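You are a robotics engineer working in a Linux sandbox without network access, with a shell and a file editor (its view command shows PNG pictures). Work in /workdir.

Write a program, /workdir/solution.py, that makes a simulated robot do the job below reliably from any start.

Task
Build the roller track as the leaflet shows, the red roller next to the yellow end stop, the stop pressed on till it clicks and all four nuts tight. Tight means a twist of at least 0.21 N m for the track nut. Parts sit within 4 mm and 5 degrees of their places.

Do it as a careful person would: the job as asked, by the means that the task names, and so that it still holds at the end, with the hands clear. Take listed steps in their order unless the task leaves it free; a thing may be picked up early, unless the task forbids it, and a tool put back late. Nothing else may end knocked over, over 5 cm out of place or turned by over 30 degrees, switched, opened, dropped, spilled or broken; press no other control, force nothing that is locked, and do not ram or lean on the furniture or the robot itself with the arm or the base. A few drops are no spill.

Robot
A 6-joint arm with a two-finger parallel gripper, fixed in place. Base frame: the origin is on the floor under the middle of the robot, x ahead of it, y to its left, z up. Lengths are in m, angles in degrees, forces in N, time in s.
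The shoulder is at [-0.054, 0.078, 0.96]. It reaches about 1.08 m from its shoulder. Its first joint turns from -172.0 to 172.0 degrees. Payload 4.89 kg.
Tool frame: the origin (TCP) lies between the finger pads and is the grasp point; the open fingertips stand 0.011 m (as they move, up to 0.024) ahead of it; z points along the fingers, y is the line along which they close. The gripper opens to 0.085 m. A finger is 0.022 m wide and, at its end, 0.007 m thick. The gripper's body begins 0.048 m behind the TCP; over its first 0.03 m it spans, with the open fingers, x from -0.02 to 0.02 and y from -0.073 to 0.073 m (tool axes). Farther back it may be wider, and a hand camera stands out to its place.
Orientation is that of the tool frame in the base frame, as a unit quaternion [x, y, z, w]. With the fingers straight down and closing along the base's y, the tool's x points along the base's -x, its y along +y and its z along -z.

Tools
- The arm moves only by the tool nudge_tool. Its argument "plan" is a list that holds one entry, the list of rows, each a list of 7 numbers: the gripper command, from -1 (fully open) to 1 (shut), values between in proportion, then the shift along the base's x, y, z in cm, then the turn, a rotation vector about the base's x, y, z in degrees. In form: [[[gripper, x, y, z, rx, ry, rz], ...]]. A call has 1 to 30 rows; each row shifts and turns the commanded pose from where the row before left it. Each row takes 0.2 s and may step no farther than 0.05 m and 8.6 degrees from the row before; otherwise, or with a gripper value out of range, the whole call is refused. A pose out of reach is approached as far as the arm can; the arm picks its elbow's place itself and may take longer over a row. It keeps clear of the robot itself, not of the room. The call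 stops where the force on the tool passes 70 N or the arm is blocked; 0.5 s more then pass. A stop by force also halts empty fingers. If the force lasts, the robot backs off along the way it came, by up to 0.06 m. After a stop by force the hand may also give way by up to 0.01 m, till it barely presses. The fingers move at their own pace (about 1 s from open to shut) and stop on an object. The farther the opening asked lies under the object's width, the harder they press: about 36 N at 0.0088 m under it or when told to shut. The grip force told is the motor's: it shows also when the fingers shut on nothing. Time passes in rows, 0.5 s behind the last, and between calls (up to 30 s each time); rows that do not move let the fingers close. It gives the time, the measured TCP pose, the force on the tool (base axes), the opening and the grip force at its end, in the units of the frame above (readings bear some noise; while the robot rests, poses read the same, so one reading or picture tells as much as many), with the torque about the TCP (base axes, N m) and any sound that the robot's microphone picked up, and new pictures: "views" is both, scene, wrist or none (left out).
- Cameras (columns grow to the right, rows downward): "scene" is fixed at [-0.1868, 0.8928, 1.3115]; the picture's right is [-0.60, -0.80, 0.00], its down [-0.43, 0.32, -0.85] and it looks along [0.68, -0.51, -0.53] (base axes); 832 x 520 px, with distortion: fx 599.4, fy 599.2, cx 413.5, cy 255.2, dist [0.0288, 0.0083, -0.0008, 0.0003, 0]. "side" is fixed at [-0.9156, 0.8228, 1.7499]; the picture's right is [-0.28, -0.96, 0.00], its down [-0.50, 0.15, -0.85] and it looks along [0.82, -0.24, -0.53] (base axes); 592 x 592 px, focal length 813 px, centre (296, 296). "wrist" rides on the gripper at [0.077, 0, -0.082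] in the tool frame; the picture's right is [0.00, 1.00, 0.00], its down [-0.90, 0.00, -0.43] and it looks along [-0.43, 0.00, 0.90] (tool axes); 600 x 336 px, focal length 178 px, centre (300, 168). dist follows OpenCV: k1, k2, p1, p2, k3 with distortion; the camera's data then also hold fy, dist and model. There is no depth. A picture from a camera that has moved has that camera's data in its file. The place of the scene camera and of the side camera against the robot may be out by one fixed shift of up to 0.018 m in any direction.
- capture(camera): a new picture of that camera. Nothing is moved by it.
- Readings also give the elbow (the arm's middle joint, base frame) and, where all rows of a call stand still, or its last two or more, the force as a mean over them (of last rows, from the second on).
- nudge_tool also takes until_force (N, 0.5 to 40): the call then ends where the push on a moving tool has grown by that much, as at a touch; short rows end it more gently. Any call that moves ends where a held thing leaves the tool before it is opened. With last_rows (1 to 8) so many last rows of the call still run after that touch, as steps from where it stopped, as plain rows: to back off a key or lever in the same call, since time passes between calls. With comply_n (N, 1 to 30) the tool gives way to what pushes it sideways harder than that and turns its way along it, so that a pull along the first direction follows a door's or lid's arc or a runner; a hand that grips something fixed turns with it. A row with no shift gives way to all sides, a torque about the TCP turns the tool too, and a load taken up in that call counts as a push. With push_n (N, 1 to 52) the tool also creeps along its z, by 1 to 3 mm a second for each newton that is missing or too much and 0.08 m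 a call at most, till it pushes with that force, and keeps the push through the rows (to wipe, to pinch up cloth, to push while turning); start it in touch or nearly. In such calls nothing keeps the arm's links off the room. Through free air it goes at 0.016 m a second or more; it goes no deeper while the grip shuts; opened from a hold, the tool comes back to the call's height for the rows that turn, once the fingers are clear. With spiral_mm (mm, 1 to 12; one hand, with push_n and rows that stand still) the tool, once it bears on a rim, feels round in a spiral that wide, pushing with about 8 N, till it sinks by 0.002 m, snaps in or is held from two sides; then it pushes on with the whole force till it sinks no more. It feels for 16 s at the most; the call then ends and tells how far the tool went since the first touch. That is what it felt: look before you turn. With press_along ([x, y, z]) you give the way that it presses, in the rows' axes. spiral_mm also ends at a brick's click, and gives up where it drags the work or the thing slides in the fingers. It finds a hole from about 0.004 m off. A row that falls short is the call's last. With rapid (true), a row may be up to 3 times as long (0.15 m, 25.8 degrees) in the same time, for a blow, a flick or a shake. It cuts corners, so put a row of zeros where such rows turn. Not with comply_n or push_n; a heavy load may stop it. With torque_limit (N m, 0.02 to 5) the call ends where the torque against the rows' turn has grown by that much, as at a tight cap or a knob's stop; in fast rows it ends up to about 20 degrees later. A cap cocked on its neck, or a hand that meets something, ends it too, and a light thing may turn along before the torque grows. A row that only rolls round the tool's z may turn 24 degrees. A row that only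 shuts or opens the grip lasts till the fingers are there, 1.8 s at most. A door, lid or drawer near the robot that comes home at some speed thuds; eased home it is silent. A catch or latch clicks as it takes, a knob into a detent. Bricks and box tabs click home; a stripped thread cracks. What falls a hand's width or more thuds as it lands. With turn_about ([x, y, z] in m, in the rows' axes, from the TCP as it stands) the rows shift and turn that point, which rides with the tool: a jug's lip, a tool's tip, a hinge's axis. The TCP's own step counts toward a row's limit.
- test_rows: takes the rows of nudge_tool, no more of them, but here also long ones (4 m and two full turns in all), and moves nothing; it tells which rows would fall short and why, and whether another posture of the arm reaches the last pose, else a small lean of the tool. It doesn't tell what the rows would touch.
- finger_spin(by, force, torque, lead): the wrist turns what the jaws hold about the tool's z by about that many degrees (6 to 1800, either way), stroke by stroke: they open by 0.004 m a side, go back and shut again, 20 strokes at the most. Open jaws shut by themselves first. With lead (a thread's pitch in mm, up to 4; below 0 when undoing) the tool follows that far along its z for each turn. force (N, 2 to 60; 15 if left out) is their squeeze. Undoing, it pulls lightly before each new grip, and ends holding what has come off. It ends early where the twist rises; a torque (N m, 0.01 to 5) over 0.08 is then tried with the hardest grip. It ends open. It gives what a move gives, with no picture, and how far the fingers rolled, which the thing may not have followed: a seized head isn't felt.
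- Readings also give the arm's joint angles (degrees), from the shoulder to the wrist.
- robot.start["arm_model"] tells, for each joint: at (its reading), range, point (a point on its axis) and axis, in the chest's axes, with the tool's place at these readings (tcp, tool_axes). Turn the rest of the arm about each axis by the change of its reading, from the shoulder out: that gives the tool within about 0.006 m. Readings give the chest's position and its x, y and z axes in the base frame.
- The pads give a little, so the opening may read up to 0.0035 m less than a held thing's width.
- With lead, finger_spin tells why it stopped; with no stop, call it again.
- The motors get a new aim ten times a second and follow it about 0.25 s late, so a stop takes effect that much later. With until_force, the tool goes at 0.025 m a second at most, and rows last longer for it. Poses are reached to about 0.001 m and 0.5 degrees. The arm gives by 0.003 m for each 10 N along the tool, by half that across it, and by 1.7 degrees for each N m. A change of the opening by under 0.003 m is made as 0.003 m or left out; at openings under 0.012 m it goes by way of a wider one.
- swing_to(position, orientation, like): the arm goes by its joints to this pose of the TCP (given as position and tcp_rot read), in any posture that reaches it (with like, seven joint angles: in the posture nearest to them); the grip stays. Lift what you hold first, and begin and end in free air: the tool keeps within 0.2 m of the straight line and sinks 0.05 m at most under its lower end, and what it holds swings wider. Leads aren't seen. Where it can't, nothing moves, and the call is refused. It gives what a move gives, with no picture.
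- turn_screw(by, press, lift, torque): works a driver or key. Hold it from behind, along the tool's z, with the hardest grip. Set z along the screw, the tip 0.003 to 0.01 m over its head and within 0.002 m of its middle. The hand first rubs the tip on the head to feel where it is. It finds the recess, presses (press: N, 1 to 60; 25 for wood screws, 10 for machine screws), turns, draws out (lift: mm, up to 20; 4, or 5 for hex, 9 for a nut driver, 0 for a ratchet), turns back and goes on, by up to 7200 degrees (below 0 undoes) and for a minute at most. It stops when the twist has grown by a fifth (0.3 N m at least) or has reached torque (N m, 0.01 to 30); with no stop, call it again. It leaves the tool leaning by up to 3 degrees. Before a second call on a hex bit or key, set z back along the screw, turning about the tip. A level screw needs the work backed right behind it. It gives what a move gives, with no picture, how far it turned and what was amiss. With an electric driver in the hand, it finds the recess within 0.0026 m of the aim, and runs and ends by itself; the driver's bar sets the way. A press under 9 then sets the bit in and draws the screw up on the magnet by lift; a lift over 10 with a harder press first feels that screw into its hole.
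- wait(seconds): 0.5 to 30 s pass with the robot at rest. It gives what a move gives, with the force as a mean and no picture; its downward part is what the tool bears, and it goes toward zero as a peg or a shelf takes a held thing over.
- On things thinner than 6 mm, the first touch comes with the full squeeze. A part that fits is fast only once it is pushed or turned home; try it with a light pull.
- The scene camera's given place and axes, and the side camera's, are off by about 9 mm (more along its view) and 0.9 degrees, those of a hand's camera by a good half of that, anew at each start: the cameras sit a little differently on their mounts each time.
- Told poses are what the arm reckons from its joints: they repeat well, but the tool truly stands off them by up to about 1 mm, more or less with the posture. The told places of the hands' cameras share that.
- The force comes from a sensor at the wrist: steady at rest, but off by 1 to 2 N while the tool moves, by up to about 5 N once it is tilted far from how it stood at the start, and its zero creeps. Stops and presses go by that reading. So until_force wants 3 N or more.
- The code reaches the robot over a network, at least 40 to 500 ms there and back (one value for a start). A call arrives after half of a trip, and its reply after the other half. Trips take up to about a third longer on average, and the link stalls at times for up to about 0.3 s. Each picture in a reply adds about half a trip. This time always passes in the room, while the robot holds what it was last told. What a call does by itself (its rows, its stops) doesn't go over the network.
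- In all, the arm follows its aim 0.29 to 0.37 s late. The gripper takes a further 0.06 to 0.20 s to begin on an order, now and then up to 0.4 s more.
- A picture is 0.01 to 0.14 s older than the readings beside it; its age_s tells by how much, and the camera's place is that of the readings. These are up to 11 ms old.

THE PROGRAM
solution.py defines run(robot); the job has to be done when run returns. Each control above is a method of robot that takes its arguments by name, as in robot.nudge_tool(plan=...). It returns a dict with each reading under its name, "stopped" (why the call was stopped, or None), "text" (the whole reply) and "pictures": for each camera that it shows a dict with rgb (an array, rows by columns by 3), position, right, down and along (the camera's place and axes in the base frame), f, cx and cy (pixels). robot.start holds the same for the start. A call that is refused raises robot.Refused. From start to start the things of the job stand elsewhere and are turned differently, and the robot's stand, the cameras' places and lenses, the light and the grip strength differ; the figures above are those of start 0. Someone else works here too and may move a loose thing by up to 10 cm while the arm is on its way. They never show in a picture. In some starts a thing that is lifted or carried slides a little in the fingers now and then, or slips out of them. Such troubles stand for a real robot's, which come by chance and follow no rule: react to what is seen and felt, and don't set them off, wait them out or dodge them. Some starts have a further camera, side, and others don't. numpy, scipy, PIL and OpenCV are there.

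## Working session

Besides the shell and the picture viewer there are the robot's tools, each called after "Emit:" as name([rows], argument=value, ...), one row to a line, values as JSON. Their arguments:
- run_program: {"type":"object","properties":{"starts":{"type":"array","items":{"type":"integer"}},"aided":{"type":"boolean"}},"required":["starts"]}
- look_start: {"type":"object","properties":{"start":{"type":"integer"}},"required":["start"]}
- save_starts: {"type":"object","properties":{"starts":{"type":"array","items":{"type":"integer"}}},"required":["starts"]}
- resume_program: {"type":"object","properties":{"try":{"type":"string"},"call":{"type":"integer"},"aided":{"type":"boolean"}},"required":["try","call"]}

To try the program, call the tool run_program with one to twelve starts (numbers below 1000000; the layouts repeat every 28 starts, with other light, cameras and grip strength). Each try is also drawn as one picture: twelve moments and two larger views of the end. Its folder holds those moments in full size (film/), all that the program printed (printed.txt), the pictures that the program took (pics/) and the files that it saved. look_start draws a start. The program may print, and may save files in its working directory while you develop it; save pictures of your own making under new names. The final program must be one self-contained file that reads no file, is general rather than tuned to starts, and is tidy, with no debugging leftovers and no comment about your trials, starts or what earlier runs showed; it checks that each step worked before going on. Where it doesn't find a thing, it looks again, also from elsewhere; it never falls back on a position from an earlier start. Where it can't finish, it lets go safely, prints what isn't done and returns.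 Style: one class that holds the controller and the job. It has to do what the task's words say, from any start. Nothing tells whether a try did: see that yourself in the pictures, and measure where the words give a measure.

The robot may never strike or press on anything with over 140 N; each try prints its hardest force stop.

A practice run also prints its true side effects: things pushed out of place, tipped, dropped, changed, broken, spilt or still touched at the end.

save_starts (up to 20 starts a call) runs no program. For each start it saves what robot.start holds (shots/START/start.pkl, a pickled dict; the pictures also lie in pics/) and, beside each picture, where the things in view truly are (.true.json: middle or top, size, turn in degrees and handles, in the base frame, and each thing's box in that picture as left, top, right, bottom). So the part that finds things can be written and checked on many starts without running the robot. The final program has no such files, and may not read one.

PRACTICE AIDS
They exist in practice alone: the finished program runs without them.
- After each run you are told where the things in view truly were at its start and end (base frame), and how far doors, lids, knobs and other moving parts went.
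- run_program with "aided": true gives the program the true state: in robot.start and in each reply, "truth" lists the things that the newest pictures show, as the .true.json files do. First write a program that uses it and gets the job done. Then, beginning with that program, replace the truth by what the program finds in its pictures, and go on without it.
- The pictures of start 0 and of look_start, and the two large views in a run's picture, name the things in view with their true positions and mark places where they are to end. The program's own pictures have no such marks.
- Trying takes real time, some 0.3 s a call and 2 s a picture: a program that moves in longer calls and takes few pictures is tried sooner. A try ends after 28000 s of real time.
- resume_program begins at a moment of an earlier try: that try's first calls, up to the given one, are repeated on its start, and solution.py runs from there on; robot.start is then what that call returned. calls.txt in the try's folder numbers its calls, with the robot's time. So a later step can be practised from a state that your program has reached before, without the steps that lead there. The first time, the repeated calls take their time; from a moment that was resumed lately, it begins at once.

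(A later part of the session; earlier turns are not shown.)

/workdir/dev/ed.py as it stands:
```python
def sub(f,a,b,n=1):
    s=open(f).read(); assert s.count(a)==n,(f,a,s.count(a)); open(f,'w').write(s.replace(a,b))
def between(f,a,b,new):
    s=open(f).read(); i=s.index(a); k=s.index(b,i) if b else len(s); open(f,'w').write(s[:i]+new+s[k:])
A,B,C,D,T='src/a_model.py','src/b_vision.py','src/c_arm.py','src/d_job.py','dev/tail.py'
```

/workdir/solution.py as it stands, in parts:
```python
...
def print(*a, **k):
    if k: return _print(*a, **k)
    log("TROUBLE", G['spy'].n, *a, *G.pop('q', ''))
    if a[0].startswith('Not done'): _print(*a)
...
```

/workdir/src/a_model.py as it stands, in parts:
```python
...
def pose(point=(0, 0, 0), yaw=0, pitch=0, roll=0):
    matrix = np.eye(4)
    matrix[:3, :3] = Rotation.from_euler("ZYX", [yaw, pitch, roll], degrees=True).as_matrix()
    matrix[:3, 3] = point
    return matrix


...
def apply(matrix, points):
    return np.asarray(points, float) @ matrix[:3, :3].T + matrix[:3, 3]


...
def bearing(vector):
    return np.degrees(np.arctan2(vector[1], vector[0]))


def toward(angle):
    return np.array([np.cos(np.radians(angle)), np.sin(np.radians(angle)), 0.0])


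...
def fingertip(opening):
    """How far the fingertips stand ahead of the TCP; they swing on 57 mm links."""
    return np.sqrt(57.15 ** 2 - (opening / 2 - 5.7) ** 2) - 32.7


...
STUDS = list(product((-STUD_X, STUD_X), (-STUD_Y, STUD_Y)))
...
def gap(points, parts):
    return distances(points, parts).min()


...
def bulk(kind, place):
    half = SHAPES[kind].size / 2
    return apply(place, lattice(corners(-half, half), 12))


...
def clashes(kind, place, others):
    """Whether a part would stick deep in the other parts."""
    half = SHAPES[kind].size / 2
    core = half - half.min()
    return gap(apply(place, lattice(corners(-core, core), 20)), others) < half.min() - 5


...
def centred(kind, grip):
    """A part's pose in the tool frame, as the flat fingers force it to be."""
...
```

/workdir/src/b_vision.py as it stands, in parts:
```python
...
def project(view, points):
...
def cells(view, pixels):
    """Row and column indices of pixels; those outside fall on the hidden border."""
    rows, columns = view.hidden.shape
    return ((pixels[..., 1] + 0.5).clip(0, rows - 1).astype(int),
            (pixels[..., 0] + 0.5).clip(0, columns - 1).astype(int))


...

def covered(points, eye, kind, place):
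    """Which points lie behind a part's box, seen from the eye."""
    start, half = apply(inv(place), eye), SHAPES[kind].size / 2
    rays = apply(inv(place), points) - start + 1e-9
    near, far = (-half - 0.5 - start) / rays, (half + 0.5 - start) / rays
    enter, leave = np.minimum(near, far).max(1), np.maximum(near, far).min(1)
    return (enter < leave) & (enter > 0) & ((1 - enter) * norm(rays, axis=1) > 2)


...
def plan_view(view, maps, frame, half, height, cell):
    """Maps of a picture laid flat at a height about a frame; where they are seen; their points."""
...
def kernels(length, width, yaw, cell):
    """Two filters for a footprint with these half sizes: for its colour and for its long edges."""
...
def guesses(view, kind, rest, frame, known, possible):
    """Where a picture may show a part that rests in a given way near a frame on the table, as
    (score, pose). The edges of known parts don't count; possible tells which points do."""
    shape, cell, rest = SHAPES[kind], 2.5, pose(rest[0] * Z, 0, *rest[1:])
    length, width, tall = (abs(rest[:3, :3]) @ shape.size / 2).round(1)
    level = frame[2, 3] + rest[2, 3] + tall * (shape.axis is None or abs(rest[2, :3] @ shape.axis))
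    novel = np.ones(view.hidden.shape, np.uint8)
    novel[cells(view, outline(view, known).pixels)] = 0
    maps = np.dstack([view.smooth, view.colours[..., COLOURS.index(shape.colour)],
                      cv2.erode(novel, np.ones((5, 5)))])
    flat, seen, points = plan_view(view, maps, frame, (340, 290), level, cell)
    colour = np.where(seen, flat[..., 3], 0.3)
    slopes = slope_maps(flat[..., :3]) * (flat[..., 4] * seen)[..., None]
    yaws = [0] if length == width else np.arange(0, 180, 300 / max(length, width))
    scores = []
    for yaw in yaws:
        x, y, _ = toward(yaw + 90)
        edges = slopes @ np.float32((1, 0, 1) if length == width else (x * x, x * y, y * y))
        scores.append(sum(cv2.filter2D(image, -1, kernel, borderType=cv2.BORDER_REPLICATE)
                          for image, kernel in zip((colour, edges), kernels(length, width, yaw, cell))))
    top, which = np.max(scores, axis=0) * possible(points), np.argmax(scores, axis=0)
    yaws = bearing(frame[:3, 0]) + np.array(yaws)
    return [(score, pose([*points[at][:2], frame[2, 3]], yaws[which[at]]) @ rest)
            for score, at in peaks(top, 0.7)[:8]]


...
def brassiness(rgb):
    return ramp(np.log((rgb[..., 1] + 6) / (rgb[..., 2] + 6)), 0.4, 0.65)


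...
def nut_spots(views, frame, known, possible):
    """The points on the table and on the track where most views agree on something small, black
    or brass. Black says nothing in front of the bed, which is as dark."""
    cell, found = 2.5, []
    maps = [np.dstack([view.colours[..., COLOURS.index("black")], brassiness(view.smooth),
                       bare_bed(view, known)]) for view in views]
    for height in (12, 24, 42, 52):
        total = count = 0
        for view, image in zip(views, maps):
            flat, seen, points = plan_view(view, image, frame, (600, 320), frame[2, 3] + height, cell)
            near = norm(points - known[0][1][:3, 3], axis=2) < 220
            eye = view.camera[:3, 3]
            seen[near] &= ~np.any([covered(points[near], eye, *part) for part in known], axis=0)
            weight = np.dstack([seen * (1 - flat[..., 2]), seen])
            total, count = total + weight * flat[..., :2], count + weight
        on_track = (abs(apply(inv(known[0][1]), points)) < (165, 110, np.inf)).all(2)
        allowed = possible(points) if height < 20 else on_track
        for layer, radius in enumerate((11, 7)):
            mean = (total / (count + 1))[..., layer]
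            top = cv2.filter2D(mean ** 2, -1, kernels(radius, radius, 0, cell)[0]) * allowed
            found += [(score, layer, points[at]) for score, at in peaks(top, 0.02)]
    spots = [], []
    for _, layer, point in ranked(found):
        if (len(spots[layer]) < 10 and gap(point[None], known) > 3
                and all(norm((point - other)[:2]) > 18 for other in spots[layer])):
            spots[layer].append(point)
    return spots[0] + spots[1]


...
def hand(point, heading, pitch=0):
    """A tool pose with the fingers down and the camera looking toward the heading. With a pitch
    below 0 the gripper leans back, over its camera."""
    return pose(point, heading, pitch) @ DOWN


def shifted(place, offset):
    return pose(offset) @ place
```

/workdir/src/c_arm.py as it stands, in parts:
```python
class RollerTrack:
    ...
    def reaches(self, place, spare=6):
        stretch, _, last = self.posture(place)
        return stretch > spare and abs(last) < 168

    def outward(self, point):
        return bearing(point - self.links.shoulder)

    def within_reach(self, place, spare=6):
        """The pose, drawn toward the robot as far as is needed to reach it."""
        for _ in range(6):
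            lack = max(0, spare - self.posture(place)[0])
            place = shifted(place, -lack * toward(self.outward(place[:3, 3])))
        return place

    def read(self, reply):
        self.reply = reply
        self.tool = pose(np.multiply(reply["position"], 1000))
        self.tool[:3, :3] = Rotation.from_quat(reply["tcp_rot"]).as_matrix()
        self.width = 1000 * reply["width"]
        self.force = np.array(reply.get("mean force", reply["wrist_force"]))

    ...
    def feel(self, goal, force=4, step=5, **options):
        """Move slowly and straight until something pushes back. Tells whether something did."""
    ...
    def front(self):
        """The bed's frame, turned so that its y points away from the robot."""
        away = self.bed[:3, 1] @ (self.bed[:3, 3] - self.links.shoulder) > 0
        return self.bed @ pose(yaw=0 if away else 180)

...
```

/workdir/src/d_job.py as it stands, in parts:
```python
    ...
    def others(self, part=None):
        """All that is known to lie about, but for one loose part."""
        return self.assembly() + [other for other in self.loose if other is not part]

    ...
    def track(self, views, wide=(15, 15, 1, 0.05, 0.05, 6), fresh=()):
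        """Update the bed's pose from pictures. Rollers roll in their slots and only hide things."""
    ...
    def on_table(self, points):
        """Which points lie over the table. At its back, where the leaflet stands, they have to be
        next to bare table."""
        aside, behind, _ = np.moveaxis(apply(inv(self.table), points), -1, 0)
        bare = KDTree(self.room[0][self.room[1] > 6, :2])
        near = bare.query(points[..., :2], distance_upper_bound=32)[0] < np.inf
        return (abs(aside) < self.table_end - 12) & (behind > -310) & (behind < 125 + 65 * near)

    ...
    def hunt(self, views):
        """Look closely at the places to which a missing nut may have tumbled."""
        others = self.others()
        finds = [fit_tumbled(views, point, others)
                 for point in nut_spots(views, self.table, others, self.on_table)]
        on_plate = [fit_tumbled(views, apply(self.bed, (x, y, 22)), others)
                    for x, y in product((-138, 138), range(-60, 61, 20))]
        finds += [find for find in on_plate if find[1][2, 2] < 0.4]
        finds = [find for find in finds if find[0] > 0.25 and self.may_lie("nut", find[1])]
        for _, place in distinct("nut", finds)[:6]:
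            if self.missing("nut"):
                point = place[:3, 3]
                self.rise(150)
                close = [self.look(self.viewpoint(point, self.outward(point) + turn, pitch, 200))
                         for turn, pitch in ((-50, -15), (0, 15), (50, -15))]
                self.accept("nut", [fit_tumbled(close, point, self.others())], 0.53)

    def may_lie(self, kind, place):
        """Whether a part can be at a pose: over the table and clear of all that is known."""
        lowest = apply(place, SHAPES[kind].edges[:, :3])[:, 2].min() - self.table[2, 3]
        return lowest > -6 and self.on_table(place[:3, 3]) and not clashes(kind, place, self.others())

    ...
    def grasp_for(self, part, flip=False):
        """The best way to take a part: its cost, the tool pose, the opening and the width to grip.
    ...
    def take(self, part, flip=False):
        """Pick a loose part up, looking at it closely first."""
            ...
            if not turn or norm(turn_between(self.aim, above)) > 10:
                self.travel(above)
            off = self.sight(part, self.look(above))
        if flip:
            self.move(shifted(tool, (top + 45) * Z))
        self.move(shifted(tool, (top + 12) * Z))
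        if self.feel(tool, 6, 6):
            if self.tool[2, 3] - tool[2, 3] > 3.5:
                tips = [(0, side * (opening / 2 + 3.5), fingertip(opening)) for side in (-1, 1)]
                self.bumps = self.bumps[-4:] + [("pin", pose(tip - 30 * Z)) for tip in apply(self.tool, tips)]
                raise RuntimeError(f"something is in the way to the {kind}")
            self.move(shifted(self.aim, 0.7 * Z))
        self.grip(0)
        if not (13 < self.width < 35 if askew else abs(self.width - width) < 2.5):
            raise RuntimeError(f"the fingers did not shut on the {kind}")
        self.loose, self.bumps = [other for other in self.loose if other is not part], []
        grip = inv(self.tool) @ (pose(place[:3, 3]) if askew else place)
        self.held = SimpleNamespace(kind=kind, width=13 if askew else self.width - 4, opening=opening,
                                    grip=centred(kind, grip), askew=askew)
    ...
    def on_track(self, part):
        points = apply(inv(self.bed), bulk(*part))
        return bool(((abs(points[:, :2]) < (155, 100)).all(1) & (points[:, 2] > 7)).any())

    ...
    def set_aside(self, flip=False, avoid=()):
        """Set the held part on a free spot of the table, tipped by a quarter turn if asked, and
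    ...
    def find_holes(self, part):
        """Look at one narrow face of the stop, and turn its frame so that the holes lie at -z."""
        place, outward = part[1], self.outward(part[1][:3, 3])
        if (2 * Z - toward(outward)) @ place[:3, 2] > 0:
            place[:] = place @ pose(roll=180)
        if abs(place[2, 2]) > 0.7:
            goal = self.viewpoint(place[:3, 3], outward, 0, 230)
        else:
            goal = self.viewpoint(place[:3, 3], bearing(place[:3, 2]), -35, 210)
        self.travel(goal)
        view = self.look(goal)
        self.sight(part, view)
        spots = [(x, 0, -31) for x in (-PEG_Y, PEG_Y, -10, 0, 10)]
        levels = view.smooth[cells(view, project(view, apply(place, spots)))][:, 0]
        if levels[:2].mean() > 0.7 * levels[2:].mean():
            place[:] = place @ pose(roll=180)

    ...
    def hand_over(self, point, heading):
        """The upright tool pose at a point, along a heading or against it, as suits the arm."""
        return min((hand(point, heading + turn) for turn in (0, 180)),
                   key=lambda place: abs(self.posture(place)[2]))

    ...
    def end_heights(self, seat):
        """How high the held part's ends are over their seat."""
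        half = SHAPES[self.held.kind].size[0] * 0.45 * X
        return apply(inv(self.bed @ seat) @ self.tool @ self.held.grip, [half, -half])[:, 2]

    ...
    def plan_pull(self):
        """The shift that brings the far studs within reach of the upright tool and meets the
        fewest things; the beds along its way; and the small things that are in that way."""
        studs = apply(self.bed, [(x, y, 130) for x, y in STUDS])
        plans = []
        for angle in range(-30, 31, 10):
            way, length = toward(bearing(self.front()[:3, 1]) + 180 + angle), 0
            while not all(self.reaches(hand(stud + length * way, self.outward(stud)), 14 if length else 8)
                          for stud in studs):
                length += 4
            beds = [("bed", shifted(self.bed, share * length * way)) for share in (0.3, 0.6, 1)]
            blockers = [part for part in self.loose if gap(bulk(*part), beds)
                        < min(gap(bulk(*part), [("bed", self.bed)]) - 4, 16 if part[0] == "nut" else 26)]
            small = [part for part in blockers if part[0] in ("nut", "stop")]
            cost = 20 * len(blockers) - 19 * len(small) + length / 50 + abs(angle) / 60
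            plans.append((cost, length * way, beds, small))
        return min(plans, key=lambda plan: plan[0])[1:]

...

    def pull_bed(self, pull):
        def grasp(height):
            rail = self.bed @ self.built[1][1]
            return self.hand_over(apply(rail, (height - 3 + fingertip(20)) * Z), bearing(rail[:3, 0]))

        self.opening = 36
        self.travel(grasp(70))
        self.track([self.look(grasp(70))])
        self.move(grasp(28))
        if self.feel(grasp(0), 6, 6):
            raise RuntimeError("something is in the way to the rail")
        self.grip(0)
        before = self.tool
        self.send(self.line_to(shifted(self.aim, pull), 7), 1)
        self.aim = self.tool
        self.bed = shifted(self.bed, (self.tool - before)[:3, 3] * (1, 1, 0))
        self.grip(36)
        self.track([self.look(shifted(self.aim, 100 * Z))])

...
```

```bash
cd /workdir && cat > /tmp/e.py <<'EOF'
exec(open('dev/ed.py').read())
sub(D,'''        finds = [find for find in finds if find[0] > 0.25 and self.may_lie("nut", find[1])]
''','''        finds = [(quality, place) for quality, place in finds
                 if quality > 0.25 and self.may_lie("nut", pose(place[:3, 3]))]
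''')
EOF
python /tmp/e.py; cat src/a_model.py src/b_vision.py src/c_arm.py src/d_job.py > /tmp/s.py; awk 'length>100 {print FILENAME":"FNR": "length": "$0}' src/*.py
```

```text
src/a_model.py:211: 104:     """A part's frame as it lies, with z upward and y the way to grip it; and its size in those axes."""
src/b_vision.py:362: 104:                           for image, kernel in zip((colour, edges), kernels(length, width, yaw, cell))))
src/b_vision.py:414: 102:             flat, seen, points = plan_view(view, image, frame, (600, 320), frame[2, 3] + height, cell)
src/b_vision.py:441: 102:         shown = np.mean([brassiness(view.smooth[cells(view, project(view, boss))]) for view in views])
src/b_vision.py:502: 105:     left, right, slope = least_squares(misses, [*np.median(ends, axis=0), 0], loss="cauchy", f_scale=4).x
src/b_vision.py:507: 102:     """From the bed's matched edges in several views: how the hand camera sits on its mount, where the
src/c_arm.py:36: 105:         """For a tool pose: the wrist's two joints and the forearm's end; and the first joint's angle."""
src/c_arm.py:154: 102:         """Set the shut fingertips on a point from above. Tells how much higher they met something."""
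src/c_arm.py:225: 102:             for turn, pitch, distance in ((0, -10, 330), (0, -35, 300), (80, -20, 260), (80, 15, 250),
src/d_job.py:44: 101:                          others + [other for other in parts if other is not part]) for part in parts]
src/d_job.py:129: 102:         return lowest > -6 and self.on_table(place[:3, 3]) and not clashes(kind, place, self.others())
src/d_job.py:156: 104:         """Whether both ends of a part are over their places in a seat, and no higher than the slack."""
src/d_job.py:268: 110:                 self.bumps = self.bumps[-4:] + [("pin", pose(tip - 30 * Z)) for tip in apply(self.tool, tips)]
src/d_job.py:276: 102:         self.held = SimpleNamespace(kind=kind, width=13 if askew else self.width - 4, opening=opening,
src/d_job.py:282: 105:         """The loose part of a kind that is best to take next; one that lies on the track comes first."""
src/d_job.py:442: 102:             self.feel(shifted(self.aim, min(0, height - self.end_heights(seat).mean()) * Z), force, 3)
src/d_job.py:470: 102:         """Feel that both ends of a bar are down; rub one that is not, to get it over the shoulder."""
src/d_job.py:548: 106:             while not all(self.reaches(hand(stud + length * way, self.outward(stud)), 14 if length else 8)
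src/d_job.py:553: 105:                         < min(gap(bulk(*part), [("bed", self.bed)]) - 4, 16 if part[0] == "nut" else 26)]
src/d_job.py:563: 101:             pull, beds, blockers = self.plan_pull() if len(self.built) in (2, 3) else (0 * Z, [], [])
src/d_job.py:567: 108:                 self.take(min(blockers, key=lambda part: self.grasp_for(part)[0] - 5 * (part[0] == "stop")))
src/d_job.py:578: 102:             return self.hand_over(apply(rail, (height - 3 + fingertip(20)) * Z), bearing(rail[:3, 0]))
```

```bash
cd /workdir && cat > /tmp/e.py <<'EOF'
exec(open('dev/ed.py').read())
sub(A,'''    """A part's frame as it lies, with z upward and y the way to grip it; and its size in those axes."""''','''    """A part's frame as it lies, with z upward and y the way to grip it; and its size in it."""''')
sub(B,'''        scores.append(sum(cv2.filter2D(image, -1, kernel, borderType=cv2.BORDER_REPLICATE)
                          for image, kernel in zip((colour, edges), kernels(length, width, yaw, cell))))
''','''        pairs = zip((colour, edges), kernels(length, width, yaw, cell))
        scores.append(sum(cv2.filter2D(image, -1, kernel, borderType=cv2.BORDER_REPLICATE)
                          for image, kernel in pairs))
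''')
sub(B,'''        total = count = 0
        for view, image in zip(views, maps):
            flat, seen, points = plan_view(view, image, frame, (600, 320), frame[2, 3] + height, cell)
''','''        total, count, level = 0, 0, frame[2, 3] + height
        for view, image in zip(views, maps):
            flat, seen, points = plan_view(view, image, frame, (600, 320), level, cell)
''')
sub(B,'''        shown = np.mean([brassiness(view.smooth[cells(view, project(view, boss))]) for view in views])
''','''        shown = np.mean([brassiness(rgb_at(view, boss)) for view in views])
''')
sub(B,'''def covered(''','''def rgb_at(view, points):
    return view.smooth[cells(view, project(view, points))]


def covered(''')
sub(D,'''        levels = view.smooth[cells(view, project(view, apply(place, spots)))][:, 0]
''','''        levels = rgb_at(view, apply(place, spots))[:, 0]
''')
sub(B,'''    left, right, slope = least_squares(misses, [*np.median(ends, axis=0), 0], loss="cauchy", f_scale=4).x
''','''    guess = [*np.median(ends, axis=0), 0]
    left, right, slope = least_squares(misses, guess, loss="cauchy", f_scale=4).x
''')
sub(B,'''    """From the bed's matched edges in several views: how the hand camera sits on its mount, where the
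    bed is, and the typical miss in pixels."""''','''    """From the bed's matched edges in several views: how the hand camera sits on its mount, where
    the bed is, and the typical miss in pixels."""''')
sub(C,'''"""For a tool pose: the wrist's two joints and the forearm's end; and the first joint's angle."""''','''"""For a tool pose: the wrist's two joints and the forearm's end; the first joint's angle."""'''.replace("For a tool pose: the wrist's two joints and the forearm's end; the first joint's angle.","For a tool pose: the wrist's joints and the forearm's end; the first joint's angle."))
sub(C,'''"""Set the shut fingertips on a point from above. Tells how much higher they met something."""''','''"""Set the shut fingertips down on a point. Tells how much higher they met something."""''')
sub(C,'''            for turn, pitch, distance in ((0, -10, 330), (0, -35, 300), (80, -20, 260), (80, 15, 250),
                                          (0, 0, 240), (-80, 15, 250), (-80, -20, 260)):
''','''            for turn, pitch, distance in ((0, -10, 330), (0, -35, 300), (80, -20, 260),
                                          (80, 15, 250), (0, 0, 240), (-80, 15, 250),
                                          (-80, -20, 260)):
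''')
sub(D,'''                         others + [other for other in parts if other is not part]) for part in parts]
''','''                         others + [other for other in parts if other is not part])
                for part in parts]
''')
sub(D,'''        return lowest > -6 and self.on_table(place[:3, 3]) and not clashes(kind, place, self.others())
''','''        return (lowest > -6 and self.on_table(place[:3, 3])
                and not clashes(kind, place, self.others()))
''')
sub(D,'''"""Whether both ends of a part are over their places in a seat, and no higher than the slack."""''','''"""Whether both ends of a part are over their places in a seat, within the slack."""''')
sub(D,'''                tips = [(0, side * (opening / 2 + 3.5), fingertip(opening)) for side in (-1, 1)]
                self.bumps = self.bumps[-4:] + [("pin", pose(tip - 30 * Z)) for tip in apply(self.tool, tips)]
''','''                tips = apply(self.tool, [(0, side * (opening / 2 + 3.5), fingertip(opening))
                                         for side in (-1, 1)])
                self.bumps = self.bumps[-4:] + [("pin", pose(tip - 30 * Z)) for tip in tips]
''')
sub(D,'''        self.held = SimpleNamespace(kind=kind, width=13 if askew else self.width - 4, opening=opening,
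                                    grip=centred(kind, grip), askew=askew)
''','''        self.held = SimpleNamespace(kind=kind, grip=centred(kind, grip), askew=askew,
                                    opening=opening, width=13 if askew else self.width - 4)
''')
sub(D,'''"""The loose part of a kind that is best to take next; one that lies on the track comes first."""''','''"""The loose part of a kind that is best to take next; one on the track comes first."""''')
sub(D,'''            self.feel(shifted(self.aim, min(0, height - self.end_heights(seat).mean()) * Z), force, 3)
''','''            sink = max(0, self.end_heights(seat).mean() - height)
            self.feel(shifted(self.aim, -sink * Z), force, 3)
''')
sub(D,'''"""Feel that both ends of a bar are down; rub one that is not, to get it over the shoulder."""''','''"""Feel that both ends of a bar are down; rub one that is not over the stud's shoulder."""''')
between(D,'''        studs = apply(self.bed, [(x, y, 130) for x, y in STUDS])''','''    def pull_bed(''','''        def within_reach(pull):
            return all(self.reaches(hand(stud + pull, self.outward(stud)), 14 if pull.any() else 8)
                       for stud in apply(self.bed, [(x, y, 130) for x, y in STUDS]))

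        def in_the_way(part, beds):
            now = gap(bulk(*part), [("bed", self.bed)])
            return gap(bulk(*part), beds) < min(now - 4, 16 if part[0] == "nut" else 26)

        plans = []
        for angle in range(-30, 31, 10):
            way, length = toward(bearing(self.front()[:3, 1]) + 180 + angle), 0
            while not within_reach(length * way):
                length += 4
            beds = [("bed", shifted(self.bed, share * length * way)) for share in (0.3, 0.6, 1)]
            blockers = [part for part in self.loose if in_the_way(part, beds)]
            small = [part for part in blockers if part[0] in ("nut", "stop")]
            cost = 20 * len(blockers) - 19 * len(small) + length / 50 + abs(angle) / 60
            plans.append((cost, length * way, beds, small))
        return min(plans, key=lambda plan: plan[0])[1:]

    def make_room(self, kind):
        """Take other parts off the track. While it is bare but for its rails, and the arm can't
        reach all studs, clear the way and pull it nearer."""
        def cost(part):
            return self.grasp_for(part)[0] - 5 * (part[0] == "stop")

        for _ in range(12):
            only_rails = len(self.built) in (2, 3)
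            pull, beds, blockers = self.plan_pull() if only_rails else (0 * Z, [], [])
            blockers += [part for part in self.loose
                         if self.on_track(part) and (part[0] != kind or pull.any())]
            if blockers:
                self.take(min(blockers, key=cost))
                self.set_aside(avoid=beds)
            elif pull.any():
                self.pull_bed(pull)
            else:
                return
        raise RuntimeError("the bed could not be drawn within reach")

''')
sub(D,'def within_reach(pull):','def suffices(pull):'); sub(D,'while not within_reach(length * way):','while not suffices(length * way):')
sub(D,'''            return self.hand_over(apply(rail, (height - 3 + fingertip(20)) * Z), bearing(rail[:3, 0]))
''','''            point = apply(rail, (height - 3 + fingertip(20)) * Z)
            return self.hand_over(point, bearing(rail[:3, 0]))
''')
EOF
python /tmp/e.py; awk 'length>100 {print FILENAME":"FNR": "length": "$0}' src/*.py
cat > final.sh <<'EOF'
cd /workdir; cat src/a_model.py src/b_vision.py src/c_arm.py src/d_job.py > solution.py; python -m py_compile solution.py && wc -l solution.py && md5sum solution.py
EOF
sh final.sh; python - <<'EOF'
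import re,ast
s=open('/workdir/solution.py').read(); t=ast.parse(s)
names=[n.name for n in ast.walk(t) if isinstance(n,ast.FunctionDef)]+[x.id for n in t.body if isinstance(n,ast.Assign) for tt in n.targets for x in ast.walk(tt) if isinstance(x,ast.Name)]
print([n for n in set(names) if len(re.findall(r'\b'+n+r'\b',s))<2])
EOF
```

```text
1747 solution.py
c37623f651a5ad35529642f51fa10e03  solution.py
['run', '__init__']
```

Emit:
run_program(starts=[200,201,202,203,204,205,206,207])

```text
start 200: the program ran to its end; ended at 1265 s after 536 calls; force stops 0; side effects: none; picture: runs/026_start200/film.png
truly, at the start (base frame, m): track bed middle [0.944, -0.029, 0.769], turned 98.0 degrees; side rail middle [0.919, -0.297, 0.755], turned 6.0 degrees; keeper bar middle [0.898, -0.375, 0.755], turned 0.0 degrees; side rail middle [0.849, -0.504, 0.755], turned -4.0 degrees; keeper bar middle [0.898, -0.431, 0.755], turned 0.0 degrees; track roller middle [0.804, 0.287, 0.76], turned -73.0 degrees; track roller middle [0.816, 0.246, 0.76], turned -73.0 degrees; track roller middle [0.828, 0.204, 0.76], turned -73.0 degrees; track roller middle [0.766, 0.41, 0.76], turned -73.0 degrees; track roller middle [0.779, 0.369, 0.76], turned -73.0 degrees; brake roller middle [0.791, 0.328, 0.76], turned -73.0 degrees; track nut middle [0.678, 0.092, 0.748], turned -68.0 degrees; track nut middle [0.777, 0.076, 0.748], turned 110.0 degrees; track nut middle [0.779, 0.0, 0.748], turned -177.0 degrees; track nut middle [0.775, -0.052, 0.748], turned 161.0 degrees; end stop middle [0.708, -0.141, 0.749], turned 120.0 degrees
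truly, at the end (base frame, m): track bed middle [0.84, -0.043, 0.769], turned 98.0 degrees; side rail middle [0.752, -0.056, 0.763], turned -82.0 degrees; keeper bar middle [0.927, -0.031, 0.781], turned -82.0 degrees; side rail middle [0.927, -0.031, 0.763], turned -82.0 degrees; keeper bar middle [0.753, -0.055, 0.781], turned -82.0 degrees; track roller middle [0.843, -0.065, 0.772], turned -82.0 degrees; track roller middle [0.849, -0.107, 0.772], turned -82.0 degrees; track roller middle [0.855, -0.15, 0.772], turned -82.0 degrees; track roller middle [0.831, 0.021, 0.772], turned -82.0 degrees; track roller middle [0.838, -0.022, 0.772], turned -82.0 degrees; brake roller middle [0.824, 0.063, 0.772], turned -82.0 degrees; track nut middle [0.946, -0.165, 0.792], turned -137.0 degrees; track nut middle [0.733, 0.08, 0.792], turned -125.0 degrees; track nut middle [0.772, -0.19, 0.792], turned 78.0 degrees; track nut middle [0.908, 0.104, 0.792], turned -150.0 degrees; end stop middle [0.82, 0.097, 0.779], turned 98.0 degrees

start 201: the program ran to its end; ended at 1748 s after 675 calls; force stops 0; side effects: none; picture: runs/026_start201/film.png
truly, at the start (base frame, m): track bed middle [0.734, 0.467, 0.769], turned 135.0 degrees; side rail middle [0.856, 0.29, 0.755], turned 54.0 degrees; keeper bar middle [0.922, 0.141, 0.755], turned 32.0 degrees; side rail middle [0.853, 0.195, 0.755], turned 48.0 degrees; keeper bar middle [0.952, 0.094, 0.755], turned 32.0 degrees; track roller middle [0.491, 0.672, 0.76], turned -29.0 degrees; track roller middle [0.528, 0.651, 0.76], turned -29.0 degrees; track roller middle [0.566, 0.63, 0.76], turned -29.0 degrees; track roller middle [0.378, 0.735, 0.76], turned -29.0 degrees; track roller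 middle [0.416, 0.714, 0.76], turned -29.0 degrees; brake roller middle [0.453, 0.693, 0.76], turned -29.0 degrees; track nut middle [0.49, 0.422, 0.748], turned 127.0 degrees; track nut middle [0.556, 0.429, 0.748], turned 134.0 degrees; track nut middle [0.528, 0.293, 0.748], turned -19.0 degrees; track nut middle [0.601, 0.344, 0.748], turned -118.0 degrees; end stop middle [0.631, 0.254, 0.749], turned -101.0 degrees
truly, at the end (base frame, m): track bed middle [0.705, 0.44, 0.769], turned 136.0 degrees; side rail middle [0.643, 0.376, 0.763], turned -44.0 degrees; keeper bar middle [0.767, 0.503, 0.781], turned -44.0 degrees; side rail middle [0.767, 0.503, 0.763], turned -44.0 degrees; keeper bar middle [0.643, 0.378, 0.781], turned -44.0 degrees; track roller middle [0.72, 0.424, 0.772], turned -44.0 degrees; track roller middle [0.751, 0.395, 0.772], turned -44.0 degrees; track roller middle [0.782, 0.364, 0.772], turned -44.0 degrees; track roller middle [0.658, 0.485, 0.772], turned -44.0 degrees; track roller middle [0.69, 0.454, 0.772], turned -44.0 degrees; brake roller middle [0.628, 0.515, 0.772], turned -44.0 degrees; track nut middle [0.864, 0.408, 0.792], turned 104.0 degrees; track nut middle [0.594, 0.607, 0.748], turned 99.0 degrees; track nut middle [0.669, 0.598, 0.792], turned 47.0 degrees; track nut middle [0.74, 0.282, 0.792], turned 103.0 degrees; end stop middle [0.557, 0.573, 0.749], turned -136.0 degrees
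Fitting a rail: it slipped out of the fingers.
Fitting a nut: something is in the way to the nut.
Fitting a nut: something is in the way to the nut.
Fitting a nut: something is in the way to the nut.
Fitting a nut: something is in the way to the nut.
Fitting a nut: something is in the way to the nut.
Fitting a nut: something is in the way to the nut.
Fitting a nut: something is in the way to the nut.
Fitting a nut: something is in the way to the nut.
Fitting a nut: something is in the way to the nut.
Fitting a nut: something is in the way to the nut.
Fitting a nut: something is in the way to the nut.
Fitting a nut: something is in the way to the nut.
Fitting a nut: something is in the way to the nut.
Fitting a nut: something is in the way to the nut.
Fitting a nut: something is in the way to the nut.
Not done, as a nut could not be fitted. Still to be fitted: 1 x nut, 1 x stop

start 202: the program ran to its end; ended at 1057 s after 491 calls; force stops 0; side effects: none; picture: runs/026_start202/film.png
truly, at the start (base frame, m): track bed middle [0.622, 0.503, 0.769], turned -48.0 degrees; side rail middle [0.787, 0.334, 0.755], turned 47.0 degrees; keeper bar middle [0.839, 0.229, 0.755], turned 55.0 degrees; side rail middle [0.787, 0.274, 0.755], turned 45.0 degrees; keeper bar middle [0.885, 0.197, 0.755], turned 55.0 degrees; track roller middle [0.362, 0.719, 0.76], turned -45.0 degrees; track roller middle [0.392, 0.688, 0.76], turned -45.0 degrees; track roller middle [0.423, 0.658, 0.76], turned -45.0 degrees; track roller middle [0.271, 0.81, 0.76], turned -45.0 degrees; track roller middle [0.301, 0.78, 0.76], turned -45.0 degrees; brake roller middle [0.332, 0.749, 0.76], turned -45.0 degrees; track nut middle [0.359, 0.492, 0.748],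 turned -175.0 degrees; track nut middle [0.527, 0.366, 0.748], turned -82.0 degrees; track nut middle [0.434, 0.421, 0.748], turned 85.0 degrees; track nut middle [0.504, 0.424, 0.748], turned 130.0 degrees; end stop middle [0.588, 0.206, 0.749], turned -39.0 degrees
truly, at the end (base frame, m): track bed middle [0.622, 0.503, 0.769], turned -48.0 degrees; side rail middle [0.557, 0.445, 0.763], turned -48.0 degrees; keeper bar middle [0.687, 0.562, 0.781], turned -48.0 degrees; side rail middle [0.688, 0.562, 0.763], turned -48.0 degrees; keeper bar middle [0.557, 0.445, 0.781], turned -48.0 degrees; track roller middle [0.608, 0.518, 0.772], turned -48.0 degrees; track roller middle [0.579, 0.552, 0.772], turned -48.0 degrees; track roller middle [0.55, 0.583, 0.772], turned -48.0 degrees; track roller middle [0.665, 0.456, 0.772], turned -48.0 degrees; track roller middle [0.637, 0.488, 0.772], turned -48.0 degrees; brake roller middle [0.695, 0.424, 0.772], turned -48.0 degrees; track nut middle [0.779, 0.462, 0.792], turned 100.0 degrees; track nut middle [0.596, 0.663, 0.792], turned -31.0 degrees; track nut middle [0.649, 0.343, 0.792], turned -50.0 degrees; track nut middle [0.466, 0.545, 0.792], turned -124.0 degrees; end stop middle [0.717, 0.399, 0.779], turned 132.0 degrees
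Fitting a rail: something is in the way to the rail.

start 203: the program ran to its end; ended at 1263 s after 485 calls; force stops 0; side effects: none; picture: runs/026_start203/film.png
truly, at the start (base frame, m): track bed middle [0.692, 0.426, 0.769], turned -45.0 degrees; side rail middle [0.853, 0.293, 0.755], turned -144.0 degrees; keeper bar middle [0.984, 0.192, 0.755], turned 34.0 degrees; side rail middle [0.945, 0.295, 0.755], turned 45.0 degrees; keeper bar middle [1.016, 0.146, 0.755], turned 34.0 degrees; track roller middle [0.442, 0.648, 0.76], turned -20.0 degrees; track roller middle [0.482, 0.633, 0.76], turned -20.0 degrees; track roller middle [0.523, 0.619, 0.76], turned -20.0 degrees; track roller middle [0.32, 0.691, 0.76], turned -20.0 degrees; track roller middle [0.361, 0.677, 0.76], turned -20.0 degrees; brake roller middle [0.401, 0.662, 0.76], turned -20.0 degrees; track nut middle [0.454, 0.417, 0.748], turned -91.0 degrees; track nut middle [0.528, 0.371, 0.748], turned 113.0 degrees; track nut middle [0.5, 0.317, 0.748], turned 20.0 degrees; track nut middle [0.627, 0.236, 0.748], turned 51.0 degrees; end stop middle [0.679, 0.17, 0.749], turned 134.0 degrees
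truly, at the end (base frame, m): track bed middle [0.691, 0.425, 0.769], turned -45.0 degrees; side rail middle [0.629, 0.364, 0.763], turned 135.0 degrees; keeper bar middle [0.753, 0.487, 0.781], turned -45.0 degrees; side rail middle [0.753, 0.488, 0.763], turned -45.0 degrees; keeper bar middle [0.63, 0.363, 0.781], turned -45.0 degrees; track roller middle [0.676, 0.441, 0.772], turned -45.0 degrees; track roller middle [0.645, 0.472, 0.772], turned -45.0 degrees; track roller middle [0.614, 0.502, 0.772], turned -45.0 degrees; track roller middle [0.736, 0.38, 0.772], turned -45.0 degrees; track roller middle [0.706, 0.411, 0.772], turned -45.0 degrees; brake roller middle [0.767, 0.35, 0.772], turned -45.0 degrees; track nut middle [0.657, 0.584, 0.792], turned -52.0 degrees; track nut middle [0.533, 0.459, 0.792], turned -129.0 degrees; track nut middle [0.85, 0.392, 0.792], turned -42.0 degrees; track nut middle [0.725, 0.267, 0.792], turned -65.0 degrees; end stop middle [0.791, 0.326, 0.779], turned -45.0 degrees
Fitting a rail: the fingers did not shut on the rail.

start 204: the program ran to its end; ended at 1082 s after 475 calls; force stops 0; side effects: none; picture: runs/026_start204/film.png
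truly, at the start (base frame, m): track bed middle [0.596, 0.46, 0.769], turned -48.0 degrees; side rail middle [0.72, 0.301, 0.755], turned 46.0 degrees; keeper bar middle [0.831, 0.267, 0.755], turned 42.0 degrees; side rail middle [0.755, 0.271, 0.755], turned 46.0 degrees; keeper bar middle [0.868, 0.225, 0.755], turned 42.0 degrees; track roller middle [0.347, 0.695, 0.76], turned -55.0 degrees; track roller middle [0.372, 0.66, 0.76], turned -55.0 degrees; track roller middle [0.396, 0.624, 0.76], turned -55.0 degrees; track roller middle [0.273, 0.801, 0.76], turned -55.0 degrees; track roller middle [0.298, 0.766, 0.76], turned -55.0 degrees; brake roller middle [0.323, 0.73, 0.76], turned -55.0 degrees; track nut middle [0.383, 0.46, 0.748], turned -17.0 degrees; track nut middle [0.297, 0.468, 0.748], turned 160.0 degrees; track nut middle [0.426, 0.354, 0.748], turned -143.0 degrees; track nut middle [0.482, 0.335, 0.748], turned -18.0 degrees; end stop middle [0.549, 0.233, 0.749], turned 130.0 degrees
truly, at the end (base frame, m): track bed middle [0.596, 0.46, 0.769], turned -48.0 degrees; side rail middle [0.53, 0.402, 0.763], turned -48.0 degrees; keeper bar middle [0.66, 0.518, 0.781], turned -48.0 degrees; side rail middle [0.661, 0.519, 0.763], turned -48.0 degrees; keeper bar middle [0.53, 0.402, 0.781], turned -48.0 degrees; track roller middle [0.582, 0.476, 0.772], turned -48.0 degrees; track roller middle [0.552, 0.508, 0.772], turned -48.0 degrees; track roller middle [0.524, 0.541, 0.772], turned -48.0 degrees; track roller middle [0.638, 0.412, 0.772], turned -48.0 degrees; track roller middle [0.609, 0.445, 0.772], turned -48.0 degrees; brake roller middle [0.666, 0.38, 0.772], turned -48.0 degrees; track nut middle [0.439, 0.502, 0.792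], turned 71.0 degrees; track nut middle [0.752, 0.417, 0.792], turned 74.0 degrees; track nut middle [0.621, 0.3, 0.792], turned 91.0 degrees; track nut middle [0.571, 0.62, 0.792], turned 22.0 degrees; end stop middle [0.69, 0.354, 0.779], turned -48.0 degrees

start 205: the program ran to its end; ended at 1449 s after 575 calls; force stops 0; side effects: none; picture: runs/026_start205/film.png
truly, at the start (base frame, m): track bed middle [0.72, 0.431, 0.769], turned -33.0 degrees; side rail middle [0.815, 0.246, 0.755], turned 45.0 degrees; keeper bar middle [0.939, 0.133, 0.755], turned 62.0 degrees; side rail middle [0.887, 0.229, 0.755], turned 42.0 degrees; keeper bar middle [0.988, 0.107, 0.755], turned 62.0 degrees; track roller middle [0.472, 0.633, 0.76], turned -32.0 degrees; track roller middle [0.508, 0.61, 0.76], turned -32.0 degrees; track roller middle [0.545, 0.587, 0.76], turned -32.0 degrees; track roller middle [0.363, 0.702, 0.76], turned -32.0 degrees; track roller middle [0.399, 0.679, 0.76], turned -32.0 degrees; brake roller middle [0.435, 0.656, 0.76], turned -32.0 degrees; track nut middle [0.419, 0.454, 0.748], turned 112.0 degrees; track nut middle [0.514, 0.404, 0.748], turned -29.0 degrees; track nut middle [0.563, 0.351, 0.748], turned -128.0 degrees; track nut middle [0.545, 0.288, 0.748], turned -71.0 degrees; end stop middle [0.632, 0.242, 0.749], turned -103.0 degrees
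truly, at the end (base frame, m): track bed middle [0.704, 0.406, 0.769], turned -33.0 degrees; side rail middle [0.655, 0.332, 0.763], turned -33.0 degrees; keeper bar middle [0.751, 0.481, 0.781], turned -33.0 degrees; side rail middle [0.751, 0.481, 0.763], turned -33.0 degrees; keeper bar middle [0.656, 0.333, 0.781], turned -33.0 degrees; track roller middle [0.686, 0.418, 0.772], turned -33.0 degrees; track roller middle [0.649, 0.442, 0.772], turned -33.0 degrees; track roller middle [0.613, 0.465, 0.772], turned -33.0 degrees; track roller middle [0.757, 0.372, 0.772], turned -33.0 degrees; track roller middle [0.721, 0.395, 0.772], turned -33.0 degrees; brake roller middle [0.793, 0.348, 0.772], turned -33.0 degrees; track nut middle [0.77, 0.259, 0.792], turned -10.0 degrees; track nut middle [0.866, 0.406, 0.792], turned 1.0 degrees; track nut middle [0.542, 0.407, 0.792], turned 19.0 degrees; track nut middle [0.638, 0.554, 0.792], turned -13.0 degrees; end stop middle [0.822, 0.33, 0.779], turned 147.0 degrees
Fitting a nut: it slipped out of the fingers.

start 206: the program ran to its end; ended at 1176 s after 514 calls; force stops 0; side effects: none; picture: runs/026_start206/film.png
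truly, at the start (base frame, m): track bed middle [0.684, 0.501, 0.769], turned -39.0 degrees; side rail middle [0.842, 0.269, 0.755], turned 53.0 degrees; keeper bar middle [0.866, 0.195, 0.755], turned 45.0 degrees; side rail middle [0.96, 0.09, 0.755], turned -121.0 degrees; keeper bar middle [0.906, 0.155, 0.755], turned 45.0 degrees; track roller middle [0.373, 0.652, 0.76], turned -31.0 degrees; track roller middle [0.41, 0.63, 0.76], turned -31.0 degrees; track roller middle [0.447, 0.608, 0.76], turned -31.0 degrees; track roller middle [0.263, 0.718, 0.76], turned -31.0 degrees; track roller middle [0.299, 0.696, 0.76], turned -31.0 degrees; brake roller middle [0.336, 0.674, 0.76], turned -31.0 degrees; track nut middle [0.435, 0.449, 0.748], turned -26.0 degrees; track nut middle [0.362, 0.429, 0.748], turned -157.0 degrees; track nut middle [0.473, 0.405, 0.748], turned 69.0 degrees; track nut middle [0.565, 0.401, 0.748], turned -108.0 degrees; end stop middle [0.611, 0.313, 0.749], turned -7.0 degrees
truly, at the end (base frame, m): track bed middle [0.671, 0.485, 0.769], turned -39.0 degrees; side rail middle [0.614, 0.416, 0.763], turned -39.0 degrees; keeper bar middle [0.726, 0.553, 0.781], turned -39.0 degrees; side rail middle [0.727, 0.552, 0.763], turned 141.0 degrees; keeper bar middle [0.616, 0.417, 0.781], turned -39.0 degrees; track roller middle [0.654, 0.498, 0.772], turned -39.0 degrees; track roller middle [0.62, 0.525, 0.772], turned -39.0 degrees; track roller middle [0.587, 0.553, 0.772], turned -40.0 degrees; track roller middle [0.72, 0.444, 0.772], turned -40.0 degrees; track roller middle [0.687, 0.471, 0.772], turned -40.0 degrees; brake roller middle [0.754, 0.416, 0.772], turned -39.0 degrees; track nut middle [0.51, 0.502,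 0.792], turned 84.0 degrees; track nut middle [0.832, 0.467, 0.792], turned 131.0 degrees; track nut middle [0.621, 0.639, 0.792], turned 123.0 degrees; track nut middle [0.721, 0.33, 0.792], turned 142.0 degrees; end stop middle [0.78, 0.395, 0.779], turned -39.0 degrees

start 207: the program ran to its end; ended at 1208 s after 538 calls; force stops 0; side effects: none; picture: runs/026_start207/film.png
truly, at the start (base frame, m): track bed middle [0.901, -0.15, 0.769], turned -93.0 degrees; side rail middle [0.891, -0.366, 0.755], turned -4.0 degrees; keeper bar middle [0.951, -0.502, 0.755], turned -18.0 degrees; side rail middle [0.871, -0.417, 0.755], turned 1.0 degrees; keeper bar middle [0.934, -0.556, 0.755], turned -18.0 degrees; track roller middle [0.913, 0.175, 0.76], turned -90.0 degrees; track roller middle [0.913, 0.132, 0.76], turned -90.0 degrees; track roller middle [0.913, 0.089, 0.76], turned -90.0 degrees; track roller middle [0.913, 0.304, 0.76], turned -90.0 degrees; track roller middle [0.913, 0.261, 0.76], turned -90.0 degrees; brake roller middle [0.913, 0.218, 0.76], turned -90.0 degrees; track nut middle [0.729, -0.051, 0.748], turned -75.0 degrees; track nut middle [0.687, 0.062, 0.748], turned 42.0 degrees; track nut middle [0.743, 0.003, 0.748], turned -46.0 degrees; track nut middle [0.719, -0.142, 0.748], turned -118.0 degrees; end stop middle [0.701, -0.261, 0.749], turned -25.0 degrees
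truly, at the end (base frame, m): track bed middle [0.834, -0.146, 0.769], turned -94.0 degrees; side rail middle [0.745, -0.139, 0.763], turned -94.0 degrees; keeper bar middle [0.921, -0.152, 0.781], turned -94.0 degrees; side rail middle [0.921, -0.151, 0.763], turned -94.0 degrees; keeper bar middle [0.746, -0.14, 0.781], turned -94.0 degrees; track roller middle [0.835, -0.123, 0.772], turned -94.0 degrees; track roller middle [0.838, -0.081, 0.772], turned -94.0 degrees; track roller middle [0.84, -0.037, 0.772], turned -94.0 degrees; track roller middle [0.83, -0.209, 0.772], turned -94.0 degrees; track roller middle [0.832, -0.166, 0.772], turned -94.0 degrees; brake roller middle [0.827, -0.252, 0.772], turned -94.0 degrees; track nut middle [0.912, -0.288, 0.792], turned -157.0 degrees; track nut middle [0.755, -0.004, 0.792], turned 151.0 degrees; track nut middle [0.931, -0.016, 0.792], turned 1.0 degrees; track nut middle [0.737, -0.275, 0.792], turned 139.0 degrees; end stop middle [0.824, -0.287, 0.779], turned 86.0 degrees
```

View /workdir/runs/026_start201/film.png

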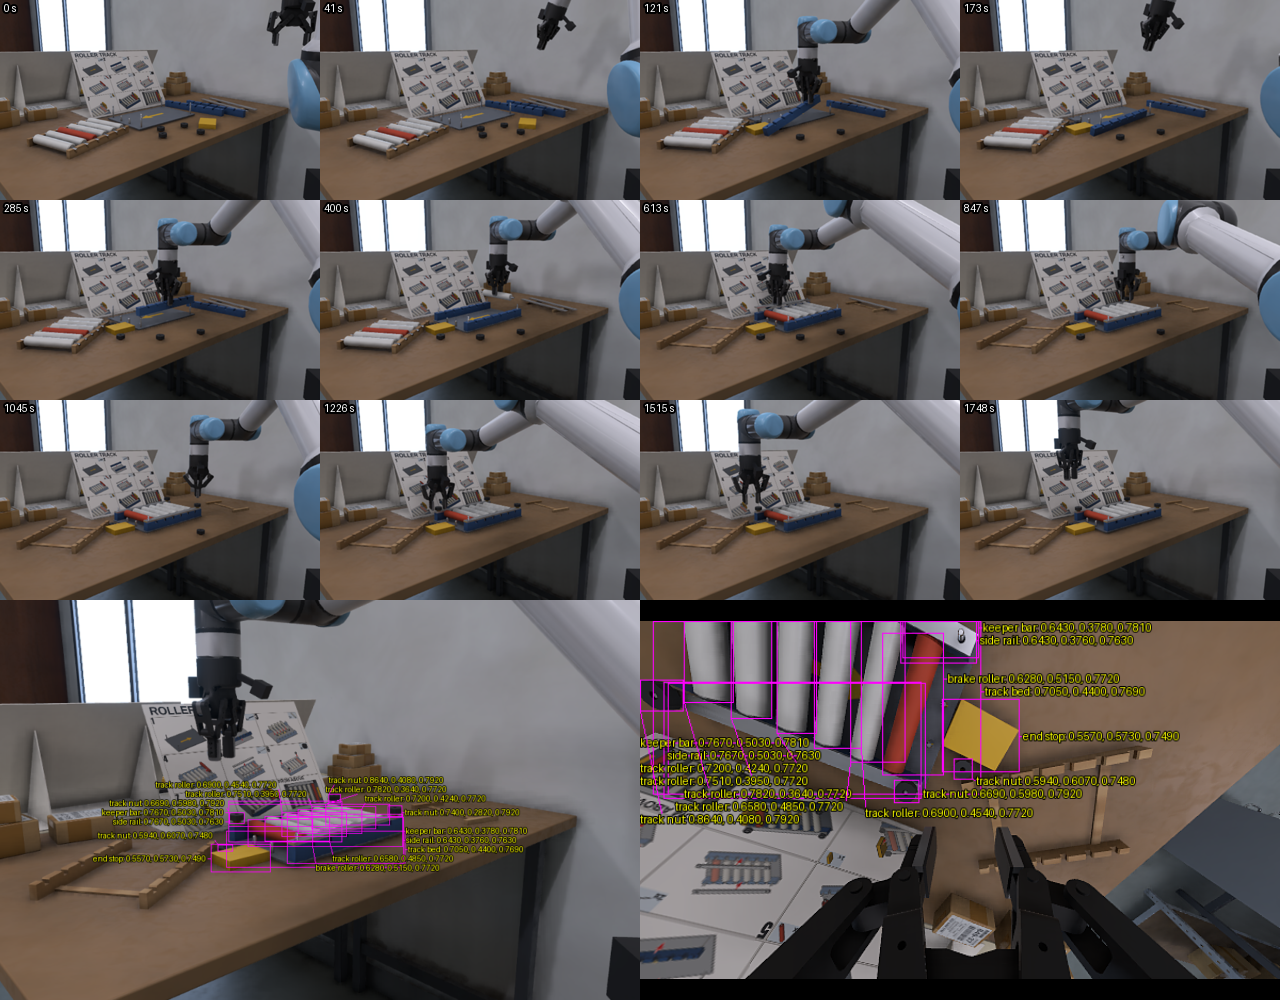

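```bash
cd /workdir/runs/026_start201 && ls; ls pics | wc -l; wc -l calls.txt; sed -n '1,3p' calls.txt | cut -c1-300; tail -n 150 calls.txt | head -40 | cut -c1-220
```

```text
calls.txt
film
film.png
pics
printed.txt
solution.py
494
675 calls.txt
1 1.8 s nudge_tool
2 5.4 s nudge_tool
3 7.8 s nudge_tool
526 1259.1 s nudge_tool
527 1264.9 s nudge_tool
528 1269.0 s nudge_tool
529 1273.1 s nudge_tool
530 1277.1 s nudge_tool
531 1281.2 s nudge_tool
532 1291.6 s nudge_tool
533 1293.1 s nudge_tool
534 1297.1 s nudge_tool
535 1298.5 s nudge_tool
536 1299.9 s nudge_tool
537 1302.6 s nudge_tool
538 1305.3 s nudge_tool
539 1308.1 s nudge_tool
540 1311.0 s nudge_tool
541 1313.4 s nudge_tool
542 1319.4 s nudge_tool
543 1324.3 s nudge_tool
544 1329.1 s nudge_tool
545 1334.0 s nudge_tool
546 1338.9 s nudge_tool
547 1349.7 s nudge_tool
548 1351.3 s nudge_tool
549 1355.2 s nudge_tool
550 1356.6 s nudge_tool
551 1357.9 s nudge_tool
552 1360.9 s nudge_tool
553 1363.7 s nudge_tool
554 1366.5 s nudge_tool
555 1369.3 s nudge_tool
556 1372.1 s nudge_tool
557 1384.7 s nudge_tool
558 1386.3 s nudge_tool
559 1390.2 s nudge_tool
560 1391.6 s nudge_tool
561 1393.1 s nudge_tool
562 1397.4 s nudge_tool
563 1398.9 s nudge_tool
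564 1400.3 s nudge_tool
565 1403.0 s nudge_tool
```

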